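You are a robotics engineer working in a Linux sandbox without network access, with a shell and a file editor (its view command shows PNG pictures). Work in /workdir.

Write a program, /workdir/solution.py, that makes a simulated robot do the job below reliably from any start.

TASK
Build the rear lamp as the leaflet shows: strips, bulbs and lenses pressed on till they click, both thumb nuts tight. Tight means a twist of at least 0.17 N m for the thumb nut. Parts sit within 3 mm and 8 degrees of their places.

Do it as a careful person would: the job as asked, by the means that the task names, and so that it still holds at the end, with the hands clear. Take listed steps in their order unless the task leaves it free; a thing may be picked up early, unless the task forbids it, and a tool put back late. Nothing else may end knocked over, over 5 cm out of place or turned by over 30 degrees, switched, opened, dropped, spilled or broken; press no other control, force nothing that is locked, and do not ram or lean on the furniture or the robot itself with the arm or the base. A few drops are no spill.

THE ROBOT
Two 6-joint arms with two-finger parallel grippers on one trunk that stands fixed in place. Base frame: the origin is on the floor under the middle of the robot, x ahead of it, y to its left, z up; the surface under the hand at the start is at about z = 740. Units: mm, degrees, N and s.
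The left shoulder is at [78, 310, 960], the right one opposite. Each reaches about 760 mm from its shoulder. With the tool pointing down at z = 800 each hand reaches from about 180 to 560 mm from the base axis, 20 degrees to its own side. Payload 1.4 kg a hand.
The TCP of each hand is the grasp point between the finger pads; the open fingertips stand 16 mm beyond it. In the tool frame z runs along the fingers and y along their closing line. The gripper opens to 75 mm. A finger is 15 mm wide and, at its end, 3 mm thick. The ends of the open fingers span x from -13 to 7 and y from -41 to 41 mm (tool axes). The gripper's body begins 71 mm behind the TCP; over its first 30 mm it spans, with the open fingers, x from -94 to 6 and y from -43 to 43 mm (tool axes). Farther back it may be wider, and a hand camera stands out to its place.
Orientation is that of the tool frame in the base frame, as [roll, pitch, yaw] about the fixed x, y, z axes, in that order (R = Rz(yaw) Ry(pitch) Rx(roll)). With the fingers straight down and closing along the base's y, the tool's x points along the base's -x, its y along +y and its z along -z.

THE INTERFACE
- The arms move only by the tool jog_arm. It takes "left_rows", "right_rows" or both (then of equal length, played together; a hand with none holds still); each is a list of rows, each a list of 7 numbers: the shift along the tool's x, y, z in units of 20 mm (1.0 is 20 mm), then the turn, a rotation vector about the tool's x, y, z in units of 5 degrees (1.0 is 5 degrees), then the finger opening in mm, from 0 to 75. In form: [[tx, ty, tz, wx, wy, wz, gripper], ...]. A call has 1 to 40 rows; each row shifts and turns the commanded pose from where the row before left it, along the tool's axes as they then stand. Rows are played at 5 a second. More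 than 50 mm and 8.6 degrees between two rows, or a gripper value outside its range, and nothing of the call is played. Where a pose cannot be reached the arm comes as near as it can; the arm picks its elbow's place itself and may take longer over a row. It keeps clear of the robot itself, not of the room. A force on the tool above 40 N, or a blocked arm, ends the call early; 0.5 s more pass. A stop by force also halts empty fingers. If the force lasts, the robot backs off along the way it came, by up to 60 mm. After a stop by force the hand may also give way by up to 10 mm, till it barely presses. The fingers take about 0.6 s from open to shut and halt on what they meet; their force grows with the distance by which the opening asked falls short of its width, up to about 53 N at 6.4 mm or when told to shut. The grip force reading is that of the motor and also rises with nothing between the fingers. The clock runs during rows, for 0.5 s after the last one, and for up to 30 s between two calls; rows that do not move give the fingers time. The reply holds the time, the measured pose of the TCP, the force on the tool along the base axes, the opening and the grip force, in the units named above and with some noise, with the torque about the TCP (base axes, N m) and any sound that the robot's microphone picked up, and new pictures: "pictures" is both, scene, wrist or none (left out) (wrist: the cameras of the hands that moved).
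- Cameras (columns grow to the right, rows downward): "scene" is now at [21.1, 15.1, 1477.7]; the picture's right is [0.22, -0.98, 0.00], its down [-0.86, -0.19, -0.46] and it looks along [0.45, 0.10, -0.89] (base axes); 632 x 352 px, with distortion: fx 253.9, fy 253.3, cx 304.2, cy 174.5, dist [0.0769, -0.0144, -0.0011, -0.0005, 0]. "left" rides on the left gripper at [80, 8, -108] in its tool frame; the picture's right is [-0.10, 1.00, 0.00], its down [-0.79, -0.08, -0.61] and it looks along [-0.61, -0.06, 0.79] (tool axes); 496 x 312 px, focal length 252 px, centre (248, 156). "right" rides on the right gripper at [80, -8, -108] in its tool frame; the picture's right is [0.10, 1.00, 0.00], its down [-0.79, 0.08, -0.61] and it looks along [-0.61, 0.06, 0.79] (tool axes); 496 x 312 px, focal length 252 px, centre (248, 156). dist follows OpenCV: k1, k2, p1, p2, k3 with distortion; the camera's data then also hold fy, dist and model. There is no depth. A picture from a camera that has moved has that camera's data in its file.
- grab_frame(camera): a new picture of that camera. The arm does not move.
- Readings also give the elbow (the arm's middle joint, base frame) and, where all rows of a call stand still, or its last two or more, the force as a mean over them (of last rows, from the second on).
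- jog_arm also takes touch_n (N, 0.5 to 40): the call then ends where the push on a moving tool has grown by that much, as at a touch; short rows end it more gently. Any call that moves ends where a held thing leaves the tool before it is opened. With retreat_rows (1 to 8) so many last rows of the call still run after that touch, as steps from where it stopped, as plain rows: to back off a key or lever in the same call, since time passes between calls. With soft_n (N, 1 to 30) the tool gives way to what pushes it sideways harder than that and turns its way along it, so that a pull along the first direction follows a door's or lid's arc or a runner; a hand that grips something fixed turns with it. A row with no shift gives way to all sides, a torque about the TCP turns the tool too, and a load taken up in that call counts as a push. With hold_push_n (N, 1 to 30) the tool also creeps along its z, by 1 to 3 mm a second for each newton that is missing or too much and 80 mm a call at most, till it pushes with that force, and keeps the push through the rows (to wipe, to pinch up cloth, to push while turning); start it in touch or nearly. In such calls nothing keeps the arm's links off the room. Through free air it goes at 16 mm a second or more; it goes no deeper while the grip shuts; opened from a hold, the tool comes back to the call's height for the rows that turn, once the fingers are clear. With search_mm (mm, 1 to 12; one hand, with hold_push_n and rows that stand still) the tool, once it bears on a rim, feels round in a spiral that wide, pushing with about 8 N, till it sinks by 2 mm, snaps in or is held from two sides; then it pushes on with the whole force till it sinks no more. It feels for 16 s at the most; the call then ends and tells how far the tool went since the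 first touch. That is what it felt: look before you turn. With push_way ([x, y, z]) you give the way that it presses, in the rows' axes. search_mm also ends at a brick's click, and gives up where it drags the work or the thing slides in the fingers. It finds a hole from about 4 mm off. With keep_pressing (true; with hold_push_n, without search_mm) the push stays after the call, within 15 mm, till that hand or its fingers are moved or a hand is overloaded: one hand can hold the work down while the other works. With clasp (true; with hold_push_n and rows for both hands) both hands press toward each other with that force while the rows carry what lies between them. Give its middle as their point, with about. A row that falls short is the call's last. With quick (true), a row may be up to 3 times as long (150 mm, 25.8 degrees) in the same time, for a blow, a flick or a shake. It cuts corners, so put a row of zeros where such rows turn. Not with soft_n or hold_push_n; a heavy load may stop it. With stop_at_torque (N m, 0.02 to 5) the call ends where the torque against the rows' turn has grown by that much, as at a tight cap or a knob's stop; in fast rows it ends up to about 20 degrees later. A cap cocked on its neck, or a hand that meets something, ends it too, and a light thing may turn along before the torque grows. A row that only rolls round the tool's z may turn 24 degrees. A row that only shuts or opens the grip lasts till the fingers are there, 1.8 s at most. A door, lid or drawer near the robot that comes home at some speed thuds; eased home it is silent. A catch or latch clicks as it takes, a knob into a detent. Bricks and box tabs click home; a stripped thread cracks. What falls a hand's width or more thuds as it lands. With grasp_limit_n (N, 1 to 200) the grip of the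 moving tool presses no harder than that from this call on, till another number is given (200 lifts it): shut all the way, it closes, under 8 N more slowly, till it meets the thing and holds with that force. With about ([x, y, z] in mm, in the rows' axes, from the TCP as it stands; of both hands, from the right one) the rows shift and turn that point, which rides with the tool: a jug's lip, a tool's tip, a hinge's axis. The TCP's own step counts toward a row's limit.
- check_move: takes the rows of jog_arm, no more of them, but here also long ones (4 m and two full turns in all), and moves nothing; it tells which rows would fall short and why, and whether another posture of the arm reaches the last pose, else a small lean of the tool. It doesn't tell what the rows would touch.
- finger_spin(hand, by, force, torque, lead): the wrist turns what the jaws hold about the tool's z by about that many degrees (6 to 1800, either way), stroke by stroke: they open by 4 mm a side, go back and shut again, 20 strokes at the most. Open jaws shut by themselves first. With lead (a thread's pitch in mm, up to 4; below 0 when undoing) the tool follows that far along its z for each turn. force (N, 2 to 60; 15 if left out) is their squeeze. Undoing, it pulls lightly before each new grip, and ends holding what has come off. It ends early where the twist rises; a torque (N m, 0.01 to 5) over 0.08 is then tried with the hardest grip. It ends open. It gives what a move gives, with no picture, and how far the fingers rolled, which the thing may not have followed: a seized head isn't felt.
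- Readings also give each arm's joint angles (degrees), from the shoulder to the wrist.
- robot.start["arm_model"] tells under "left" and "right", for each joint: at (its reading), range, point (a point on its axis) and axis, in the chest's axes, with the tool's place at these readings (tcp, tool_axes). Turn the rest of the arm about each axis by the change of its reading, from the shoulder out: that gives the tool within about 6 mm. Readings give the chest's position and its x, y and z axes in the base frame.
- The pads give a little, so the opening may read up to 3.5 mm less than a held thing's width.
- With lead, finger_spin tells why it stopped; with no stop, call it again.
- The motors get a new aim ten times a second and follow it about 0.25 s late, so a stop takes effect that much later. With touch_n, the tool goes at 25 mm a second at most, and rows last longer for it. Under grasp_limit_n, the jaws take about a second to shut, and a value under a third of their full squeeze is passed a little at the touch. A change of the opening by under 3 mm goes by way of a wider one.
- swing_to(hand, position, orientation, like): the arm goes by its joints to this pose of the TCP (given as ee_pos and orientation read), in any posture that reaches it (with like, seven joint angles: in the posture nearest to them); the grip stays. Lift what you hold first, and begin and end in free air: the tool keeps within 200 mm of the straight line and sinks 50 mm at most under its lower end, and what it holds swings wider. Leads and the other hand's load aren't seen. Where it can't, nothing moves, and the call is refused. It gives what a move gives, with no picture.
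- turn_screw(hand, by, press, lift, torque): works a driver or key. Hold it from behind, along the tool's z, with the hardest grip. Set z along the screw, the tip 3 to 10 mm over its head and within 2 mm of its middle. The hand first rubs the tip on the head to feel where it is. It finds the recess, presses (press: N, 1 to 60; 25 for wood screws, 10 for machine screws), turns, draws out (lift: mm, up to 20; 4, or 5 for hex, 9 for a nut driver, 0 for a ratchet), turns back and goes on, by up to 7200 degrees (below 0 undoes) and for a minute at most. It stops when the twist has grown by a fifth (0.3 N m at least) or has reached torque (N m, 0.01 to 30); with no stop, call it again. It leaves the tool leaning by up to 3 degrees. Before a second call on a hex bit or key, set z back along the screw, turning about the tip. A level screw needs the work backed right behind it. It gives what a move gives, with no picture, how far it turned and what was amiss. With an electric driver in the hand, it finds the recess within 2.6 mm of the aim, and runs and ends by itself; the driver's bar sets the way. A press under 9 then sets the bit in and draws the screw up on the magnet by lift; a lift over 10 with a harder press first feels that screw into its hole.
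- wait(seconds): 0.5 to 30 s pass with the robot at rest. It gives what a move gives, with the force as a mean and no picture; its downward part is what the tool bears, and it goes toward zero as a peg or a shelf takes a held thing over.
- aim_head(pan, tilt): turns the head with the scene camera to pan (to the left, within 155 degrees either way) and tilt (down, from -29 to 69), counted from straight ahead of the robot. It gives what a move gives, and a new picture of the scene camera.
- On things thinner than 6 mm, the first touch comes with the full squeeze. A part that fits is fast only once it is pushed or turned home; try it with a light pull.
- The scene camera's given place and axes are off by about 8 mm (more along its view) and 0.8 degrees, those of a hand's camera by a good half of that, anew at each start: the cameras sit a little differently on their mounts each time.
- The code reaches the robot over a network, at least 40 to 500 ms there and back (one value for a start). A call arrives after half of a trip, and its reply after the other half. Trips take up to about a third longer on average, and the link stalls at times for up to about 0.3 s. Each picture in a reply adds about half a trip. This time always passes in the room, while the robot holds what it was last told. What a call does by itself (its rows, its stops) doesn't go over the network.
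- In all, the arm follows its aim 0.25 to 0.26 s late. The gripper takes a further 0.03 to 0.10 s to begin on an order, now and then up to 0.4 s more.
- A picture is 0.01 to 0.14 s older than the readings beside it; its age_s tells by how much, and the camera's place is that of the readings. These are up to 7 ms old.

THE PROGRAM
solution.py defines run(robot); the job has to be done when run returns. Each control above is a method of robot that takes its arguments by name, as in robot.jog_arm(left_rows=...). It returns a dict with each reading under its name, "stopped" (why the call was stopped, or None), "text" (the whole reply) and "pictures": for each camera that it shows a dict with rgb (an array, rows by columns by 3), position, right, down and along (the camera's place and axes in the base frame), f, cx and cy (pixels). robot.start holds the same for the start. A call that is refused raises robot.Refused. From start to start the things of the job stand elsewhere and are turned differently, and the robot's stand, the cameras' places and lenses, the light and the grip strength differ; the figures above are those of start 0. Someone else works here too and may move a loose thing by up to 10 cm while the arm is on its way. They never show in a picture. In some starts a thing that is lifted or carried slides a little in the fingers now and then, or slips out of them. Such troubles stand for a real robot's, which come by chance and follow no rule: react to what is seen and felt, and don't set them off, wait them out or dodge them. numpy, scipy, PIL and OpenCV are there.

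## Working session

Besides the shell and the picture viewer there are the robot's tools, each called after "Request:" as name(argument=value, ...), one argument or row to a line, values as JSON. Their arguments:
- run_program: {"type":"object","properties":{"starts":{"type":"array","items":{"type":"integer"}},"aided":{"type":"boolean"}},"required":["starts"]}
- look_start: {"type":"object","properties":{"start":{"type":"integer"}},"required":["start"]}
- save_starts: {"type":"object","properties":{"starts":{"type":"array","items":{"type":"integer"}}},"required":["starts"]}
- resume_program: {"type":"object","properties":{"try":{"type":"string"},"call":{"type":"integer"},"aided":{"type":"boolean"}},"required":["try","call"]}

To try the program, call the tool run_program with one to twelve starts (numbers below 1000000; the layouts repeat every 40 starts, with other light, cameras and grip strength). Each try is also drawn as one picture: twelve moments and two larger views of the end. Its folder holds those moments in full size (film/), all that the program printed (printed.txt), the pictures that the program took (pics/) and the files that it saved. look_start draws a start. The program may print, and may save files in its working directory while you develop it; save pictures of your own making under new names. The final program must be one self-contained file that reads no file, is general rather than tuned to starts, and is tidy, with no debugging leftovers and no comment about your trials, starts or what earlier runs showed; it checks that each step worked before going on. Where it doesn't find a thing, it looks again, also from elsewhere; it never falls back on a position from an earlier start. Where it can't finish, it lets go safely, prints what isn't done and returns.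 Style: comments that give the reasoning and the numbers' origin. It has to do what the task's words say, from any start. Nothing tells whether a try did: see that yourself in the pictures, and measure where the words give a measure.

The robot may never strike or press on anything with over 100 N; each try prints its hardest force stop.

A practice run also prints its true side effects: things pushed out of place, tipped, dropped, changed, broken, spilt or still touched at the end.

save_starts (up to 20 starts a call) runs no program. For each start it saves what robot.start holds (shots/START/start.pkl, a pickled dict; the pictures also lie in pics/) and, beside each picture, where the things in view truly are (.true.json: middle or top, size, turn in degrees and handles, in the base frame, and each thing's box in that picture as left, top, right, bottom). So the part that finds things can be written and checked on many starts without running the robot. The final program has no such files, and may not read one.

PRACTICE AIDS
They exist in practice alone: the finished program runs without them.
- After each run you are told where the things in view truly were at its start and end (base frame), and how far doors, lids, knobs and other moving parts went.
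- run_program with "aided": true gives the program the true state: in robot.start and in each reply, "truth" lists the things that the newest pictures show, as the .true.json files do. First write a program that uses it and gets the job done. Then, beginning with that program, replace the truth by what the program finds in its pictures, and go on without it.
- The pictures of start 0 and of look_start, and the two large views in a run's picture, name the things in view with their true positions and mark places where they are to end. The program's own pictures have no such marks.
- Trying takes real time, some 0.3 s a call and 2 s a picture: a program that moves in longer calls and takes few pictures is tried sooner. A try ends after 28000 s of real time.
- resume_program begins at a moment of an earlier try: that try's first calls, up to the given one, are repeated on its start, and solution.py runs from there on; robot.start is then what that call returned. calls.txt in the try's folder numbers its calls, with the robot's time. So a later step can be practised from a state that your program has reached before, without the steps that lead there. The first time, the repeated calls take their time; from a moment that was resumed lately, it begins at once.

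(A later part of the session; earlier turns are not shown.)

```bash
cd /workdir; cat src/00_head* src/10_geometry* src/25_parts* src/50_world* src/55_room*
```

```text
"""Builds the rear lamp: strips, reflector cups, bulbs, lenses, bezel, thumb nuts.

Lengths are in mm, angles in degrees, forces in N; a pose is a 4 x 4 matrix.
"""
from contextlib import suppress
from itertools import product

import cv2
import numpy as np


# ---------------------------------------------------------------- geometry

UP = np.array([0., 0., 1.])
DOWN = np.diag([-1., 1., -1.])      # tool axes with the fingers straight down
norm = np.linalg.norm


def rot(vector):
    return cv2.Rodrigues(np.radians(np.asarray(vector, float)))[0]


def pose(point=(0, 0, 0), turn=(0, 0, 0)):
    T = np.eye(4)
    T[:3, :3] = turn if np.ndim(turn) == 2 else rot(turn)
    T[:3, 3] = point
    return T


def inv(T):
    return pose(-T[:3, 3] @ T[:3, :3], T[:3, :3].T)


def put(T, points):
    return np.asarray(points, float) @ T[:3, :3].T + T[:3, 3]


def step(x):
    return pose(x[:3], x[3:6])


def gap(A, B):
    """The step (shift, rotation vector) that leads from pose A to pose B, in A's axes."""
    D = inv(A) @ B
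    w = np.array([D[2, 1] - D[1, 2], D[0, 2] - D[2, 0], D[1, 0] - D[0, 1]]) / 2
    angle = np.degrees(np.arctan2(norm(w), (np.trace(D) - 2) / 2))
    return np.concatenate([D[:3, 3], w * angle / max(norm(w), 1e-12)])


def spin(yaw):
    return pose(turn=(0, 0, yaw))


def shifted(T, by):
    return pose(by) @ T


def raised(T, by):
    return shifted(T, (0, 0, by))


def heading(vector):
    return np.degrees(np.arctan2(vector[1], vector[0]))


def along(yaw):
    return np.array([np.cos(np.radians(yaw)), np.sin(np.radians(yaw)), 0.])


def wrap(angle, period=360):
    return (angle + period / 2) % period - period / 2


def lean(T):
    """Angle between a pose's z axis and the vertical."""
    return np.degrees(np.arccos(np.clip(T[2, 2], -1, 1)))


def apart(A, B):
    return norm(A[:2, 3] - B[:2, 3])


def tool_pose(point, yaw=0, tilt=0):
    """Fingers down, closing line level; tilt swings the fingertips forward, towards yaw."""
    return pose(point, rot((0, 0, yaw)) @ rot((0, -tilt, 0)) @ DOWN)


def slopes(function, size, h=0.01):
    """Jacobian of a function of a vector, at zero."""
    f0 = function(np.zeros(size))
    return np.stack([(function(h * e) - f0) / h for e in np.eye(size)], -1)


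# ---------------------------------------------------------------- kinematics
# Axes, link lengths and ranges are those of robot.start["arm_model"]. sign is +1 for the
# left arm and -1 for the right. The joints: turret, shoulder, elbow, wrist pitch, yaw, roll.

JOINT_LOW = np.array([-148., -88., 2., -88., 2., -118.])
JOINT_HIGH = np.array([173., 118., 175., 88., 178., 118.])
UPPER_ARM, FOREARM, FOREARM_BEND = 264., np.hypot(245, 60), np.degrees(np.arctan2(60, 245))
WRIST_LINK = 74.
WRIST_IN_TOOL = np.array([-44., 0., -166.3])


def shoulder(sign):
    return np.array([60., 300. * sign, 960.])


def chain(sign, q):
    """Poses of shoulder, elbow, wrist pitch joint, wrist centre and tool."""
    frames = [pose(shoulder(sign), (0, 0, -sign * q[0])) @ pose((20, 0, 0), (0, q[1], 0))]
    for link in (pose((0, 0, UPPER_ARM), (0, q[2] - 90, 0)),
                 pose((245, 0, 60), (0, q[3] - 90, 0)),
                 pose((0, 0, -WRIST_LINK), rot((sign * (q[4] - 90), 0, 0)) @ rot((0, 0, sign * q[5]))),
                 pose(WRIST_IN_TOOL, DOWN)):
        frames.append(frames[-1] @ link)
    return frames


def forward(sign, q):
    return chain(sign, q)[-1]


def joints(sign, T):
    """Joint angles for a tool pose; beyond reach the elbow comes out past its range."""
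    wrist = put(T, WRIST_IN_TOOL) - shoulder(sign)
    turret = heading(wrist)
    Q = rot((0, 0, -turret)) @ T[:3, :3] @ DOWN
    pitch = np.arctan2(Q[0, 2], Q[2, 2])
    r = norm(wrist[:2]) + WRIST_LINK * np.sin(pitch) - 20
    z = wrist[2] + WRIST_LINK * np.cos(pitch)
    d = np.hypot(r, z)
    at_shoulder, at_elbow = np.degrees(np.arccos(np.clip(
        [(UPPER_ARM ** 2 + d * d - FOREARM ** 2) / (2 * UPPER_ARM * d),
         (UPPER_ARM ** 2 + FOREARM ** 2 - d * d) / (2 * UPPER_ARM * FOREARM)], -1, 1)))
    upper = 90 - heading((r, z)) - at_shoulder
    elbow = 180 + FOREARM_BEND - at_elbow
    return np.array([-sign * turret, upper, elbow, wrap(np.degrees(pitch) - upper - elbow + 180),
                     90 - sign * np.degrees(np.arcsin(np.clip(Q[1, 2], -1, 1))),
                     sign * heading((Q[1, 1], Q[1, 0]))])


def joint_room(q):
    """Degrees left to the nearest joint limit; the elbow also has to stay bent by 10."""
    return min((q - JOINT_LOW).min(), (JOINT_HIGH - q).min(), q[2] - FOREARM_BEND - 10)


TABLE = 740.            # given with the task; the filter absorbs what it is off by
TABLE_HALF = np.array([650., 350.])
# The leaflet leans back from its foot line, its x axis; it is read from the side of -y.
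LEAFLET_HALF = np.array([210., 148.5])
LEAFLET_FACE = pose(turn=(60, 0, 0)) @ pose((0, LEAFLET_HALF[1], 0))
DECK = 24.              # top of the housing above the table
SOCKETS = [(u, 18) for u in (-111, -37, 37, 111)]     # in the housing's frame, TURN to FOG
FRAMES = [(u, -41) for u in (-100, 100)]
STUDS = [(u, 18) for u in (-175, 175)]
RACK = [(u, 0) for u in (-65.5, -21.8, 21.8, 65.5)]     # the bulb rack's slots, 6 mm above the table
LIGHTS = ["orange", "red", "white", "red"]              # the leaflet's colours, TURN to FOG


def surround(r, bottom, top, margin):
    """Points just outside the outline of an upright cylinder whose x axis faces the camera."""
    return np.vstack([circle(r + margin, top, 8, start=80, stop=280),
                      circle(r + margin, bottom, 8, start=-100, stop=100)])


def drum(r, bottom, top, at=(0, 0)):
    return np.vstack([circle(r, bottom, 16, at), circle(r, top, 16, at)])


def rim(half, z, count=10):
    """Points along a rectangle."""
    return np.vstack([grid(np.linspace(-half[0], half[0], count), (-half[1], half[1]), [z]),
                      grid((-half[0], half[0]), np.linspace(-half[1], half[1], count // 2), [z])])


def bulb_shape(colour):
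    shape = Shape()
    shape.turned([(0, 16.9), (8.5, 16.9), (8.5, 30.3), (5.6, 33.5), (0, 33.5)],
                 ANY if colour == "white" else REDDER, count=24, sides=[1, 2])
    shape.lumps = [drum(9, 2, 34)]
    shape.solids = [solid(0, 34, radius=9)]
    tints = {"white": .4, "bright": .6} if colour == "white" else {colour: 1}     # brighter than bezel and rack
    shape.probes = [(np.vstack([circle(5.5, z, 6) for z in (20, 26, 31)]), tints),
                    (surround(9, 12, 33, 4), {name: -weight for name, weight in tints.items()})]
    return shape


def bladed_shape(colour):
    """A bulb with its grey collar and flat blade, which show well against the dark housing only."""
    shape = bulb_shape(colour)
    shape.turned([(0, 9.6), (8.8, 9.6), (8.8, 16), (8.8, 17)], ANY, sides=[1])
    shape.boxed((7.9, 2.35), [(-1, .35), (0, .35), (0, 9)], LIGHTER, spacing=1.5, trim=.8)
    for x, y in grid((-1, 1), (-1, 1), [0])[:, :2]:
        shape.add(grid([7.9 * x], [2.35 * y], np.arange(1, 9, 1.5)), (x, 0, 0), (0, y, 0), LIGHTER)
    shape.drums = [(8.8, 9.6, 10.6)]
    return shape


def lens_shape(colour):
    shape = Shape()
    shape.turned([(0, 0), (28.7, 0), (28.7, 3.2), (26, 3.2), (26, 36.6), (21.7, 40), (0, 40)],
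                 ANY if colour == "white" else REDDER, count=48, sides=[3])
    shape.drums = [(25.8, 0, 36.6)]
    shape.lumps = [np.vstack([circle(29, 0), circle(27, 39)])]
    shape.solids = [solid(0, 40, radius=26), solid(0, 3.2, radius=28.7)]
    shape.probes = [(np.vstack([circle(21, 38, 12), circle(10, 38, 4), circle(22, 8, 8)]), {colour: 1}),
                    (surround(27, 0, 39, 6), {colour: -1})]
    return shape


def cup_shape():
    shape = Shape()
    shape.turned([(0, 0), (21.7, 0), (21.7, 13.8), (20.45, 15), (12.4, 4.3)], ANY, count=40)
    shape.edges[:40, 13] = .3       # its side mirrors the table
    shape.add(circle(12.4, 4.3, 32), -circle(1, 0, 32), circle(-.3, .95, 32), ANY, True)
    shape.mouths = [(20, 15)]
    shape.lumps = [drum(21.5, 0, 15)]
    shape.solids = [solid(0, 15, radius=21.5, bore=19), solid(0, 9, radius=21.5, bore=13)]
    shape.probes = [(np.vstack([circle(19.5, 14, 14), circle(16, 8, 10, start=70, stop=290)]),
                     {"table": -.6, "white": .4}),
                    (surround(21.5, -3, 15, 6), {"table": .6, "white": -.4})]
    return shape


def nut_shape():
    shape = Shape()
    shape.turned([(0, 4.9), (11.2, 4.9), (11.2, 15), (0, 15)], DARKER, count=24, sides=[1])
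    shape.add(circle(2.8, 15, 12), -circle(1, 0, 12), UP, LIGHTER, True)
    shape.lumps = [drum(11.5, 0, 15)]
    shape.solids = [solid(0, 15, radius=11.5)]
    shape.probes = [(np.vstack([circle(8, 14, 8), circle(8, 8, 8)]), {"dark": 1}),
                    (surround(11.5, 4, 15, 4), {"dark": -1})]
    return shape


def strip_shape():
    shape = Shape()
    shape.boxed((45, 12), [(0, .8), (0, 13.2), (-1, 13.2)], ANY)
    shape.edges[:, 12] = 1      # its sides mirror what is around, so the top stands out from them
    shape.boxed((45, 12), [(-1, .8), (0, .8), (0, 13.2)], REDDER)
    for x, y in grid((-1, 1), (-1, 1), [0])[:, :2]:
        shape.add(grid([45 * x], [12 * y], (4, 7, 10)), (x, 0, 0), (0, y, 0), REDDER)
    shape.lumps = [grid((-45, 45), (-12, 12), (0, 13))]
    shape.solids = [solid(0, 14, (45, 12))]
    shape.probes = [(rim((41, 8), 7), {"red": 1}), (rim((55, 22), 7), {"red": -1})]
    return shape


def bezel_shape():
    shape = Shape()
    rings = [(u, 0) for u, _ in SOCKETS]
    for at in rings:
        shape.turned([(0, 0), (32, 0), (32, 8.6), (0, 8.6)], ANY, at, 40)
    shape.keep(lambda x, y, z: abs(y) > 17)
    for radius, count, at in [(27.2, 40, at) for at in rings] + [(3.55, 10, (u, 0)) for u, _ in STUDS]:
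        shape.add(circle(radius, 8.6, count, at), -circle(1, 0, count), UP, ANY, True)
    for side in (-1, 1):    # the webs
        row = grid([-170, -162, -154, -146, -76, -72, -2, 2, 72, 76, 146, 154, 162, 170], [14 * side], [0])
        shape.add(row, -UP, (0, side, 0), ANY)
        shape.add(row + 8.6 * UP, (0, side, 0), UP, ANY)
    webs = [((u, 0), (10, 14)) for u in (-74, 0, 74)] + [((u, 0), (25, 14)) for u in (-163, 163)]
    shape.lumps = [grid((u - a, u + a), (-b, b), (0, 9)) for (u, _), (a, b) in webs] + [
        np.vstack([circle(r, z, 3, at, start, start + 65) for r in (27, 32) for z in (0, 9)])
        for at in rings for start in range(0, 360, 45)]
    shape.solids = [solid(0, 9, radius=32, at=at, bore=27) for at in rings] + [
        solid(0, 9, half, at=at) for at, half in webs]
    full = [circle(29.6, 7, 8, at) for at in rings] + [grid((-165, -150, -74, 0, 74, 150, 165), (-7, 7), [7])]
    clear = [circle(14, 4, 4, at) for at in rings] + [
        grid((-165, -74, 0, 74, 165), (-30, 30), [4]), grid((-200, 200), (-5, 5), [4])]
    shape.probes = [(np.vstack(full), {"grey": 1}), (np.vstack(clear), {"grey": -1})]
    return shape


def housing_shape():
    shape = Shape()
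    shape.boxed((194.4, 61), [(-9, DECK - 22), (0, DECK - 22), (0, DECK - 2.3), (-2.3, DECK), (-9, DECK)],
                DARKER, spacing=7, trim=8)
    shape.edges[:, 13] = .1     # the rounded, glossy sides give a poor outline
    for u, v in SOCKETS:
        shape.turned([(0, DECK), (11.8, DECK), (11.8, DECK + 9.6), (0, DECK + 9.6)], LIGHTER, (u, v))
        shape.edges[-64:-32, 13] = .3
        for side in (-1, 1):    # the slot
            shape.add(grid(u + np.linspace(-6, 6, 6), [v + 2.7 * side], [DECK + 8.5]),
                      (0, -side, 0), UP, LIGHTER, True)
    top = DECK + 4.5
    for at in FRAMES:           # only their top edges are sharp
        shape.boxed((48.7, 15.75), [(0, DECK), (0, top), (-1, top)], LIGHTER, at)
        shape.boxed((46.1, 13.15), [(1, top), (0, top), (0, DECK)], LIGHTER, at)
    shape.lumps = [grid((-195, 195), (-62, 62), (0, DECK))]
    shape.solids = [solid(0, DECK, (195, 62))] + [solid(0, DECK + 10, radius=12, at=at) for at in SOCKETS] + [
        solid(0, top, (49, 16), at=at) for at in FRAMES] + [solid(0, 49, radius=3, at=at) for at in STUDS]
    shape.probes = [(rim((186, 54), DECK - 3, 20), {"dark": .8}),
                    (rim((212, 80), DECK / 2, 20), {"dark": -.8}),
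                    (np.vstack([circle(7, DECK + 8, 4, at) for at in SOCKETS]), {"white": .2})]
    return shape


def rack_shape():
    shape = Shape()
    shape.boxed((89.5, 19.5), [(-1, 0), (0, 0), (0, 5.3), (-1, 5.3)], ANY, spacing=6)
    for u, _ in RACK:
        shape.turned([(0, 5.3), (11.2, 5.3), (11.2, 15), (0, 15)], ANY, (u, 0), 16)
        for side in (-1, 1):
            shape.add(grid(u + np.linspace(-6, 6, 4), [2.8 * side], [14.5]), (0, -side, 0), UP, LIGHTER, True)
    shape.solids = [solid(0, 6, (90, 20))] + [solid(0, 16, radius=12, at=at) for at in RACK]
    shape.probes = [(rim((84, 14), 5, 14), {"white": 1}), (rim((101, 31), 2, 14), {"white": -1})]
    return shape


def table_shape():
    shape = Shape()
    shape.boxed(TABLE_HALF, [(-9, -25), (0, -25), (0, 0), (-9, 0)], ANY, spacing=25)
    shape.keep(lambda x, y, z: z > -1)
    # Walls stand a little beyond the table's back and sides.
    shape.solids = [solid(-50, 0, TABLE_HALF), solid(0, 999, (999, 100), at=(0, TABLE_HALF[1] + 140))] + [
        solid(0, 999, (100, 999), at=(side * (TABLE_HALF[0] + 150), 0)) for side in (-1, 1)]
    shape.probes = [(rim(TABLE_HALF - 22, 0, 24), {"table": 1}), (rim(TABLE_HALF + 22, 0, 24), {"table": -1})]
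    return shape


def leaflet_shape():
    shape = Shape()
    shape.boxed(LEAFLET_HALF, [(-9, -1), (0, -1), (0, 0), (-9, 0)], LIGHTER, spacing=10)
    shape.edges = shape.edges[shape.edges[:, 2] == 0]
    shape.edges[:, 12] = 1
    shape.edges[:, :3] = put(LEAFLET_FACE, shape.edges[:, :3])
    for columns in (slice(3, 6), slice(6, 9)):
        shape.edges[:, columns] = shape.edges[:, columns] @ LEAFLET_FACE[:3, :3].T
    shape.lumps = [put(LEAFLET_FACE, rim(LEAFLET_HALF + 8, 0))]
    shape.solids = [solid(0, z + 20, (215, 80 - z * .289), at=(0, 75 + z * .289)) for z in range(0, 260, 20)]
    inside, outside = (put(LEAFLET_FACE, rim(LEAFLET_HALF + d, 0, 16)) for d in (-12, 14))
    shape.probes = [(inside, {"white": 1}), (outside[outside[:, 2] < 150], {"white": -1})]
    return shape


SHAPES = {("table", None): table_shape(), ("leaflet", None): leaflet_shape(),
          ("cup", None): cup_shape(), ("nut", None): nut_shape(), ("strip", None): strip_shape(),
          ("bezel", None): bezel_shape(), ("housing", None): housing_shape(), ("rack", None): rack_shape(),
          **{(kind, colour): make(colour) for colour in LIGHTS
             for kind, make in (("bulb", bulb_shape), ("bladed", bladed_shape), ("lens", lens_shape))}}
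ROUND = ("bulb", "lens", "cup", "nut")
# The loose things, large ones first: how many there are, and how well colours and outline
# have to fit. The limits lie between what the things score and what anything else does.
EVIDENT = {("bezel", None): (1, .75, .6), ("strip", None): (2, .75, .5),
           ("lens", "red"): (2, .6, .6), ("lens", "orange"): (1, .6, .6), ("lens", "white"): (1, .5, .52),
< truncated lines 347-494 >
...ing.shape, M, prior, free, reaches, start=x + further,
                                              worth=60 if thing.kind in ("housing", "bezel") else 20)
        surprise = np.sqrt(x @ np.linalg.solve(prior, x))
        trace("observe", view, thing, x, share, count, surprise)
        return x, posterior, share * (surprise < 7)

    def observe(self, view, thing, free, start=None, least=.55, moved=None):
        """Corrects the filter by a thing's outline, if at least this share of it is found.

        start is a pose near which the colours have shown it. moved is the covariance of a move
        that it may have made; that is only believed if the outline fits clearly better so.
        """
        M, slots, A = self.link(view, thing)
        prior = self.filter.spread(slots, A) + np.diag(np.square([.1, .1, .1, .05, .05, .05]))
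        x, posterior, share = self.measure(view, thing, M, prior, free, start)
        if moved is not None and share < .7:
            other = self.measure(view, thing, M, prior + moved, free, start)
            if other[2] > max(share + .25, .65):
                (x, posterior, share), prior = other, prior + moved
                self.filter.loosen(thing.slots, moved)
        if share >= least:
            self.filter.update(slots, A, prior, x, posterior)
        return share >= least

    def recognise(self, view, kind, colour, T, radius, swing, free, strict=1.):
        """Looks for a part near pose T by its colours, then by its outline.

        Returns the pose if both fit well enough, else None, and the colours' share of enough.
        """
        shape, (tints, edges) = SHAPES[kind, colour], EVIDENT[kind, colour][1:]
        turns = None if kind in ROUND else np.arange(-swing, swing + 1, 1.5)
        score, T = self.search(view, shape, T, radius, 1.5, turns, free)
        if score < strict * tints:
            return None, score / tints
        M, prior = inv(view.eye.camera(view)) @ T, np.diag(np.square([3, 3, 2, .3, .3, 2]))
        x, _, share, _ = view.fit(shape, M, prior, free, (4, 3, 2, 2), start=view.sweep(shape, M, prior, free)[0])
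        trace("recognise", kind, colour, T[:2, 3], score, share)
        return T @ step(x) if share > strict * edges else None, score / tints

    def shown(self, view, shape, T, free):
        """The share of a shape that a picture shows, from near enough and steeply enough above."""
        camera = view.eye.camera(view)
        at = view.pixels(put(inv(camera) @ T, np.vstack([points for points, _ in shape.probes])))
        return (view.sample(free, at) > 0).mean() * well_seen(camera, T[:3, 3], view.eye.RANGE)

    def verify(self, view, thing):
        """Checks that a loose thing is where it was; one that is plainly gone is forgotten."""
        free = self.unhidden(view, thing)
        shown = self.shown(view, thing.shape, thing.T, free)
        if shown < .3:
            return False
        doubt = self.doubt(view, thing)
        T, score = self.recognise(view, thing.kind, thing.colour, thing.T, min(3 * doubt[:2].max() + 3, 30),
                                  1.5 * round(min(2 * doubt[5], 9)), free, .85)
        found = T is not None and self.observe(view, thing, free, T, least=.4)
        if found:
            thing.belief = min(thing.belief + 1, 4)
        elif shown > .6 or score < .4:
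            thing.belief -= 4 if score < .6 and thing.kind != "rack" else .5    # the rack is table-coloured
        if thing.belief <= 0:
            trace("forget", str(thing), thing.T[:2, 3], shown, score)
            self.lose(thing)
        return found

    def lose(self, thing):
        self.things.remove(thing)
        self.last_seen[thing.kind, thing.colour] = (*thing.pose[:2, 3], TABLE)

    def loose(self):
        return [thing for thing in self.things if (thing.kind, thing.colour) in EVIDENT and not thing.on]

    def mounted(self, *kinds):
        return [thing for thing in self.things if thing.on is self.housing and thing.kind in kinds]

    def count(self, kind, colour):
        return sum((thing.kind, thing.colour) == (kind, colour) for thing in self.things)

    def discover(self, view, kind, colour):
        """Finds more parts of one sort. Each takes the place of smaller ones, as they may be bits of it."""
        shape, camera, sorts = SHAPES[kind, colour], view.eye.camera(view), list(EVIDENT)
        smaller = [thing for thing in self.loose() if sorts.index((thing.kind, thing.colour)) > sorts.index((kind, colour))]
        free = self.unhidden(view, None, [thing for thing in self.things if thing not in smaller
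                                          and (thing.kind, kind) != ("bezel", "bulb")])
        spacing = 3 if kind in ROUND else 6
        places = put(self.table.T, grid(*(np.arange(-half, half, spacing) for half in TABLE_HALF), [0]))
        places = places[well_seen(camera, places, view.eye.RANGE)]
        # Only where a few of a shape's own points show the right colours is the whole of it tried.
        points, weights = shape.probes[0]
        tint = free * sum(weight * view.tints[name] for name, weight in weights.items())
        tint = cv2.dilate(tint, np.ones((9, 9))) if kind == "cup" else tint
        places = places[view.sample(tint, view.pixels(put(inv(camera), places + points[:, 2].mean() * UP))) > .3]
        for rack in self.things:
            if (rack.kind, kind) == ("rack", "bulb"):
                places[:, 2] += 6 * (distance(rack, places + 3 * UP) < 0)
        yaws = [0] if kind in ROUND else np.arange(0, 180, 10 if kind == "strip" else 5)
        scores = np.array([view.match(shape, camera, places, None if kind in ROUND else np.full(len(places), yaw), free)
                           for yaw in yaws]) if len(places) else np.zeros((1, 0))
        best = scores.max(0)
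        while best.max(initial=0) > .8 * EVIDENT[kind, colour][1]:
            guess = Thing(kind, colour, pose(places[best.argmax()], (0, 0, yaws[scores[:, best.argmax()].argmax()])))
            best[distance(guess, places + 3 * UP, True) < (9 if kind in ROUND else 30)] = 0
            if self.shown(view, shape, guess.T, free) < .65:
                continue
            guess.T = self.recognise(view, kind, colour, guess.T, 6, 7.5, free)[0]
            if guess.T is None:
                continue
            in_the_way = [thing for thing in self.things if thing is not self.table and overlap(thing, guess)]
            if all(thing in smaller for thing in in_the_way):
                self.things = [thing for thing in self.things if thing not in in_the_way]
                thing = self.add(kind, colour, pose((*guess.T[:2, 3], round((guess.T[2, 3] - TABLE) / 6) * 6 + TABLE),
                                                    (0, 0, heading(guess.T[:3, 0]))))
                thing.belief = 1
                self.observe(view, thing, free, least=.4)
                trace("discover", str(thing), thing.T[:3, 3], [str(t) for t in in_the_way])

    def locate(self, view):
        """Takes in the housing; if it isn't where it was, it is sought within 11 cm."""
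        housing = self.housing
        free = self.unhidden(view, housing)
        if self.observe(view, housing, free):
            return True
        free = self.unhidden(view, housing, [thing for thing in self.things if thing.on is not housing])
        if self.shown(view, housing.shape, housing.T, free) < .25:
            return False
        score, T = self.search(view, housing.shape, housing.T, 110, 6, range(-30, 31, 5), free)
        score, T = self.search(view, housing.shape, T, 8, 2, range(-4, 5), free)
        before, housing.T = housing.T, T
        M, prior = self.link(view, housing)[0], np.diag(np.square([4, 4, 2, .3, .3, 2]))
        free = self.unhidden(view, housing)
        x, _, share, count = view.fit(housing.shape, M, prior, free, (5, 3, 2, 2), 60,
                                      start=view.sweep(housing.shape, M, prior, free)[0])
        trace("relocate", score, share, count, gap(before, T @ step(x)))
        if score < .5 or share < .75 or count < 40:
            housing.T = before
            return False
        housing.T = pose((*(T @ step(x))[:2, 3], before[2, 3]), (0, 0, heading((T @ step(x))[:3, 0])))
        self.filter.loosen(housing.slots, np.diag(np.square([4, 4, 0, 0, 0, 2])))
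        return self.observe(view, housing, free)

    def scan(self, view, thorough=False):
        """Takes in all that a picture shows of the housing and the loose things; returns those seen."""
        self.locate(view)
        seen = [thing for thing in sorted(self.loose(), key=lambda thing: -thing.belief) if self.verify(view, thing)]
        for (kind, colour), (number, _, _) in EVIDENT.items():
            if thorough or self.count(kind, colour) < number:
                self.discover(view, kind, colour)
        return seen


# ---------------------------------------------------------------- keeping clear

def depth(points, frames, solids):
    """Distance from each point to each solid, which stands in its own frame: (solid, point)."""
    local = (points - frames[:, None, :3, 3]) @ frames[:, :3, :3] - solids[:, None, :3]
    out = abs(local) - solids[:, None, 3:6]
    flat = norm(np.maximum(out[..., :2], 0), axis=2) + np.minimum(out[..., :2].max(2), 0)
    side = np.maximum(flat - solids[:, 6:7], solids[:, 7:8] - flat)
    return np.hypot(np.maximum(side, 0), np.maximum(out[..., 2], 0)) + np.minimum(np.maximum(side, out[..., 2]), 0)


def balls(points, radius):
    return np.c_[points, np.full(len(points), radius)]


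def gripper_balls(opening):
    """Balls that cover the fingers, the gripper's body, the wrist and the camera (tool frame)."""
    finger = []
    for z, far, thickness in ((16, -4.4, 2.6), (9, -10.6, 3.8), (1.5, -17.3, 5.1), (-12, -29.6, 7.4),
                              (-25, -41.5, 13), (-40, -52, 19)):
        finger += [(x, opening / 2 + y, z) for x in (6.5, 0, far / 2) for y in (0, thickness)]
        finger.append((far, opening / 2 + 1, z))
    side = np.vstack([balls(finger, 0), balls(grid((-48, -27, -6), [opening / 2 + 13], [-64]), 16),
                      balls(grid((-78, -44, -10), (12, 36), [-87]), 20)])
    return np.vstack([side, side * (1, -1, 1, 1), balls([(-44, 0, -120), (-44, 0, -160)], 40),
                      balls([(25, 0, -104), (55, 0, -112)], 16), balls(grid([87], (-18, 0, 18), [-118]), 12),
                      balls(grid([70], (-12, 12), [-124]), 18)])


def link_balls(frames):
    """Balls that cover forearm and upper arm."""
    shoulder_joint, elbow, wrist, centre = (f[:3, 3] for f in frames[:4])
    return balls([centre, *np.linspace(wrist, elbow, 6), *np.linspace(elbow, shoulder_joint, 6)[1:3]], 52)


def guard_room(sign, q):
    """How far the robot is from refusing these joint readings for being too near to itself.

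    It keeps balls around hand and forearm off its plate and the arm's foot. Their sizes are
    fitted to the answers of check_move. The fit errs by up to 9 mm, so the last 10 count half.
    """
    frames = chain(sign, q)
    hand = np.array([(-14, 28, -31, 43), (-14, -28, -31, 43), (-57, 42, -81, 47), (-57, -42, -81, 47),
                     (80, 0, -137, 24), (-51, 0, -134, 41)], float)
    points = np.vstack([put(frames[4], hand[:, :3]), link_balls(frames)[:7, :3]])
    solids = np.array([solid(825, 867, (148, 419)), solid(880, 1001, radius=47, at=shoulder(sign)[:2])])
    plate, foot = depth(points, np.tile(np.eye(4), (2, 1, 1)), solids) - [*hand[:, 3], 67, *[32] * 6]
    least = min(plate.min(), foot[:len(hand)].min())
    return max(least / 2, least - 5)


def skin(thing):
    """Points on a thing's outside, in its own frame."""
    return np.vstack([circle(radius, z + h * side, 8, (x, y)) if radius else
                      grid(x + a * np.linspace(-1, 1, 5), (y - b, y + b), [z + h * side])
                      for x, y, z, a, b, h, radius, _ in thing.shape.solids for side in (-1, 1)])


class Room:
    """The obstacles for one arm, as things stand."""

    def __init__(self, world, arm, but=(), alone=False):
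        self.arm = arm
        placed = [(thing.pose, s) for thing in sorted(world.things, key=lambda t: t is not world.table)
                  if thing.on is not arm and thing not in but for s in thing.shape.solids]
        placed.append((np.eye(4), solid(TABLE + 60, 867, (110, 300))))      # what bears the plate
        placed.append((np.eye(4), solid(TABLE, 1500, radius=60)))       # the head's mast
        for x, y, z, r in arm.other.balls(arm.other.aim(arm.other.home) if alone else arm.other.q):
            if r > 20:
                placed.append((np.eye(4), solid(z - r, z + r, radius=r + 10, at=(x, y))))
        self.frames, self.solids = (np.array(column) for column in zip(*placed))
        self.foot = np.eye(4)[None], np.array([solid(TABLE, 1010, radius=62, at=shoulder(arm.sign)[:2])])
        self.plate = np.eye(4)[None], np.array([solid(825, 890, PLATE.max(0)[:2])])

    def clearance(self, q, opening=None, empty=False):
        """The least distance from the arm at these joint readings, with its load, to anything."""
        body = self.arm.balls(q, opening, empty)
        hand, thin = body[9:], body[body[:, 3] == 0]    # the robot's own guard knows nothing of a load
        return min((depth(body[:, :3], self.frames, self.solids) - body[:, 3]).min(),
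                   (depth(hand[:, :3], *self.foot) - hand[:, 3]).min(),
                   depth(thin[:, :3], *self.plate).min(), guard_room(self.arm.sign, q))

    def lifted(self, T, height, pull):
        """Joint readings for a pose raised to a height, and drawn in by pull or as far as need be."""
        inwards = along(heading(shoulder(self.arm.sign) - T[:3, 3]))
        return self.arm.aim(self.arm.near(shifted(T, inwards * pull + UP * max(height - T[2, 3], 0))))

    def route(self, goal, opening, margin=18):
        """Joint readings that lead to the goal: straight if that is clear, else over the top."""
        arm, best = self.arm, (-np.inf, None)
        start = arm.q
        margin = min(margin, *(self.clearance(q, opening) - 2 for q in (start, goal)))
        detours = [None] + [(h, pull) for pull in (0, 70, -70, 160) for h in (830, 860, 900, 950, 1020, 1100)]
        for detour in detours:
            vias = [self.lifted(arm.true(q), *detour) for q in (start, goal)] if detour else []
            stops = [start, *vias, goal]
            path = [q for a, b in zip(stops, stops[1:]) for q in between(arm.sign, a, b, 15, 5)]
            least = np.inf
            for q in path:
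                least = min(least, self.clearance(q, opening))
                if least < best[0]:
                    break
            if least >= margin:
                return stops[1:]
            best = max(best, (least, stops[1:]), key=lambda b: b[0])
        if best[0] < min(margin, 4):
            raise Trouble("no clear way for the arm")
        return best[1]
```

```bash
cd /workdir; sed -n 205,237p src/25_parts.py; sed -n 1,118p src/50_world.py
```

```text
FINGER = np.array([(6.7, 24.9, -53.3), (6.7, 7.4, -11.9), (6.5, 2.6, 16), (5.9, .1, 15.8),
                   (-4.4, .1, 15.9), (-17.3, .1, 1.5), (-47, 2.1, -31)])


def finger_shape(opening, eye):
    shape = Shape()
    for side in (-1, 1):
        corners = (FINGER + (0, opening / 2, 0)) * (1, side, 1)
        for a, b in zip(corners, corners[1:]):
            count = int(np.clip(norm(b - a) / 3, 2, 12))
            out = side * np.cross(b - a, eye - a)
            sight = np.cross(out, b - a)
            out, sight = out / norm(out), sight / norm(sight)
            shape.add(a + (np.arange(count)[:, None] + .5) / count * (b - a), out + sight, out - sight, DARKER)
        base = grid((-60, 7), (side * opening / 2, side * (opening / 2 + 26)), [-72])
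        shape.lumps += [corners[1:], np.vstack([corners[[0, 1, 5, 6]], base])]
    shape.lumps.append(grid((-94, 8), (-78, 78), (-63, -80)))
    return shape


# The plate that the arms stand on hangs over the table's front edge.
PLATE = grid((-150, 148), (-405, 405), (880, 894))


def arm_lumps(sign, q):
    """Convex bodies around an arm's links, for what it hides."""
    frames = chain(sign, q)
    knots = [shoulder(sign) - 50 * UP] + [f[:3, 3] for f in frames[:4]] + [put(frames[4], (-44, 0, -80))]
    ball = np.vstack([np.eye(3), -np.eye(3), grid((-1, 1), (-1, 1), (-1, 1)) / 1.73]) * 62
    return [np.vstack([a + ball, b + ball]) for a, b in zip(knots, knots[1:])] + [
        put(frames[4], grid((-94, 10), (-65, 65), (-100, 16))),
        put(frames[4], grid((-20, 108), (-25, 25), (-140, -95)))]



def well_seen(camera, places, reach):
    """Whether places lie within reach of a camera, and more than 36 degrees below it."""
    ray = camera[:3, 3] - places
    return (norm(ray, axis=-1) < reach) & (ray[..., 2] > .6 * norm(ray, axis=-1))


def distance(thing, points, filled=False):
    """How far points are from a thing; filled counts its bores as solid."""
    solids = np.array(thing.shape.solids)
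    solids[:, 7] -= 1e3 * filled
    return depth(points, np.tile(thing.pose, (len(solids), 1, 1)), solids).min(0)


def overlap(a, b):
    """Whether two things would take up the same room. A bulb may stand in the bezel or the rack."""
    if {a.kind, b.kind} == {"rack", "bulb"} and abs(a.pose[2, 3] - b.pose[2, 3]) > 3:
        return False
    for one, other in ((a, b), (b, a)):
        points = put(other.pose, np.vstack([skin(other), np.zeros(3)]))
        points[:, 2] = one.pose[2, 3] + 3
        if distance(one, points, one.kind != "bezel").min() < -2.5:
            return True
    return False


def hides(other, thing):
    """Whether one thing may hide another. Parts stand out over the bezel; a lens covers what is in it."""
    if other.kind == "bezel" and (thing.kind == "bulb" or other.on and thing.kind in ("lens", "nut")):
        return False
    return other is not thing.on and not (thing.kind == "lens" and apart(other.pose, thing.pose) < 8)


class World:
    """The things on the table, and how pictures correct them."""
    STANDING = np.array([15, 15, .3, .15, .15, 6])     # a thing just found: it stands on the table

    def __init__(self):
        self.filter = Filter()
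        self.things = []
        self.table = self.leaflet = self.housing = None
        self.last_seen = {}     # where a part of each sort went missing

    def add(self, kind, colour, T):
        thing = Thing(kind, colour, T)
        self.filter.add(thing, self.STANDING)
        self.things.append(thing)
        return thing

    def develop(self, view, eye):
        """Works out a new picture's colour classes."""
        view.eye = eye
        if self.table:
            patches = [put(self.table.T, grid((x, x + 100), (y, y + 100), [0]) * .97)
                       for x in range(-650, 650, 100) for y in range(-350, 350, 100)]
        else:       # most of what lies in front of the left arm is table
            patches = [grid((220, 550), (-100, 600), [TABLE])]
        bare = np.zeros_like(view.free)
        view.paint(bare, [put(inv(eye.camera(view)), patch) for patch in patches], 1, 0)
        eye.tone = view.find_tints(bare * self.unhidden(view, None, [self.leaflet]) > 0, eye.tone)

    def unhidden(self, view, thing, others=None):
        """The pixels that neither the gripper nor another thing takes up."""
        free = view.free.copy()
        camera = inv(view.eye.camera(view))
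        for other in self.things if others is None else others:
            if other and other is not thing and (not thing or hides(other, thing)):
                view.paint(free, [put(camera @ other.pose, lump) for lump in other.shape.lumps], 0, 1)
        free[:2] = free[-2:] = free[:, :2] = free[:, -2:] = 0
        return free

    def search(self, view, shape, T, radius, spacing, turns, free):
        """Where near pose T the colours fit a shape best: score, pose. Round shapes have no turns."""
        steps = np.arange(-(radius // spacing), radius // spacing + 1) * spacing
        shifts = grid(steps, steps, [0])
        shifts = shifts[norm(shifts, axis=1) <= radius]
        yaws = [None] if turns is None else [np.full(len(shifts), heading(T[:3, 0]) + turn) for turn in turns]
        scores = np.array([view.match(shape, view.eye.camera(view), T[:3, 3] + shifts, yaw, free) for yaw in yaws])
        turns = np.array([0] if turns is None else turns)
        near = abs(turns - turns[scores.max(1).argmax()]) < 20
        turn, shift = np.nonzero((scores > scores.max() - .02) & near[:, None])     # the middle of the peak
        return scores.max(), shifted(T, shifts[shift].mean(0)) @ spin(turns[turn].mean())

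    def link(self, view, thing):
        """A thing's pose in the camera's frame, the unknowns it depends on, and how it does."""
        eye = view.eye
        if thing.on is eye:
            return inv(eye.mount) @ thing.T, thing.slots, np.eye(6)
        T = thing.pose
        M = inv(eye.camera(view)) @ T
        slots = [eye.slots, thing.slots]
        A = [slopes(lambda d: gap(M, inv(eye.camera(view, d)) @ T), len(eye.slots)), np.eye(6)]
        if thing.on is self.housing:
            slots.append(self.housing.slots)
            A.append(slopes(lambda d: gap(thing.T, step(d) @ thing.T), 6))
        return M, np.concatenate(slots), np.hstack(A)

    def doubt(self, view, thing):
        """By how much a thing may lie off where a picture is expected to show it."""
        return np.sqrt(np.diag(self.filter.spread(*self.link(view, thing)[1:])))

    def measure(self, view, thing, M, prior, free, start):
        """Fits a thing's outline: the step to it, its covariance, and the share found (0 if it can't be)."""
        x, near = np.zeros(6), prior
        if start is not None:
            x = gap(thing.pose, start)
            near = np.linalg.inv(np.linalg.inv(prior) + np.diag([.1, .1, .1, 0, 0, .2]))
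        further, rest = view.sweep(thing.shape, M @ step(x), near, free)
        reaches = [*np.round(np.clip(2.5 * rest, 3, 14) * .68 ** np.arange(5)).clip(2), 2]
        x, posterior, share, count = view.fit(thing.shape, M, prior, free, reaches, start=x + further,
                                              worth=60 if thing.kind in ("housing", "bezel") else 20)
        surprise = np.sqrt(x @ np.linalg.solve(prior, x))
        trace("observe", view, thing, x, share, count, surprise)
        return x, posterior, share * (surprise < 7)

    def observe(self, view, thing, free, start=None, least=.55, moved=None):
        """Corrects the filter by a thing's outline, if at least this share of it is found.
```

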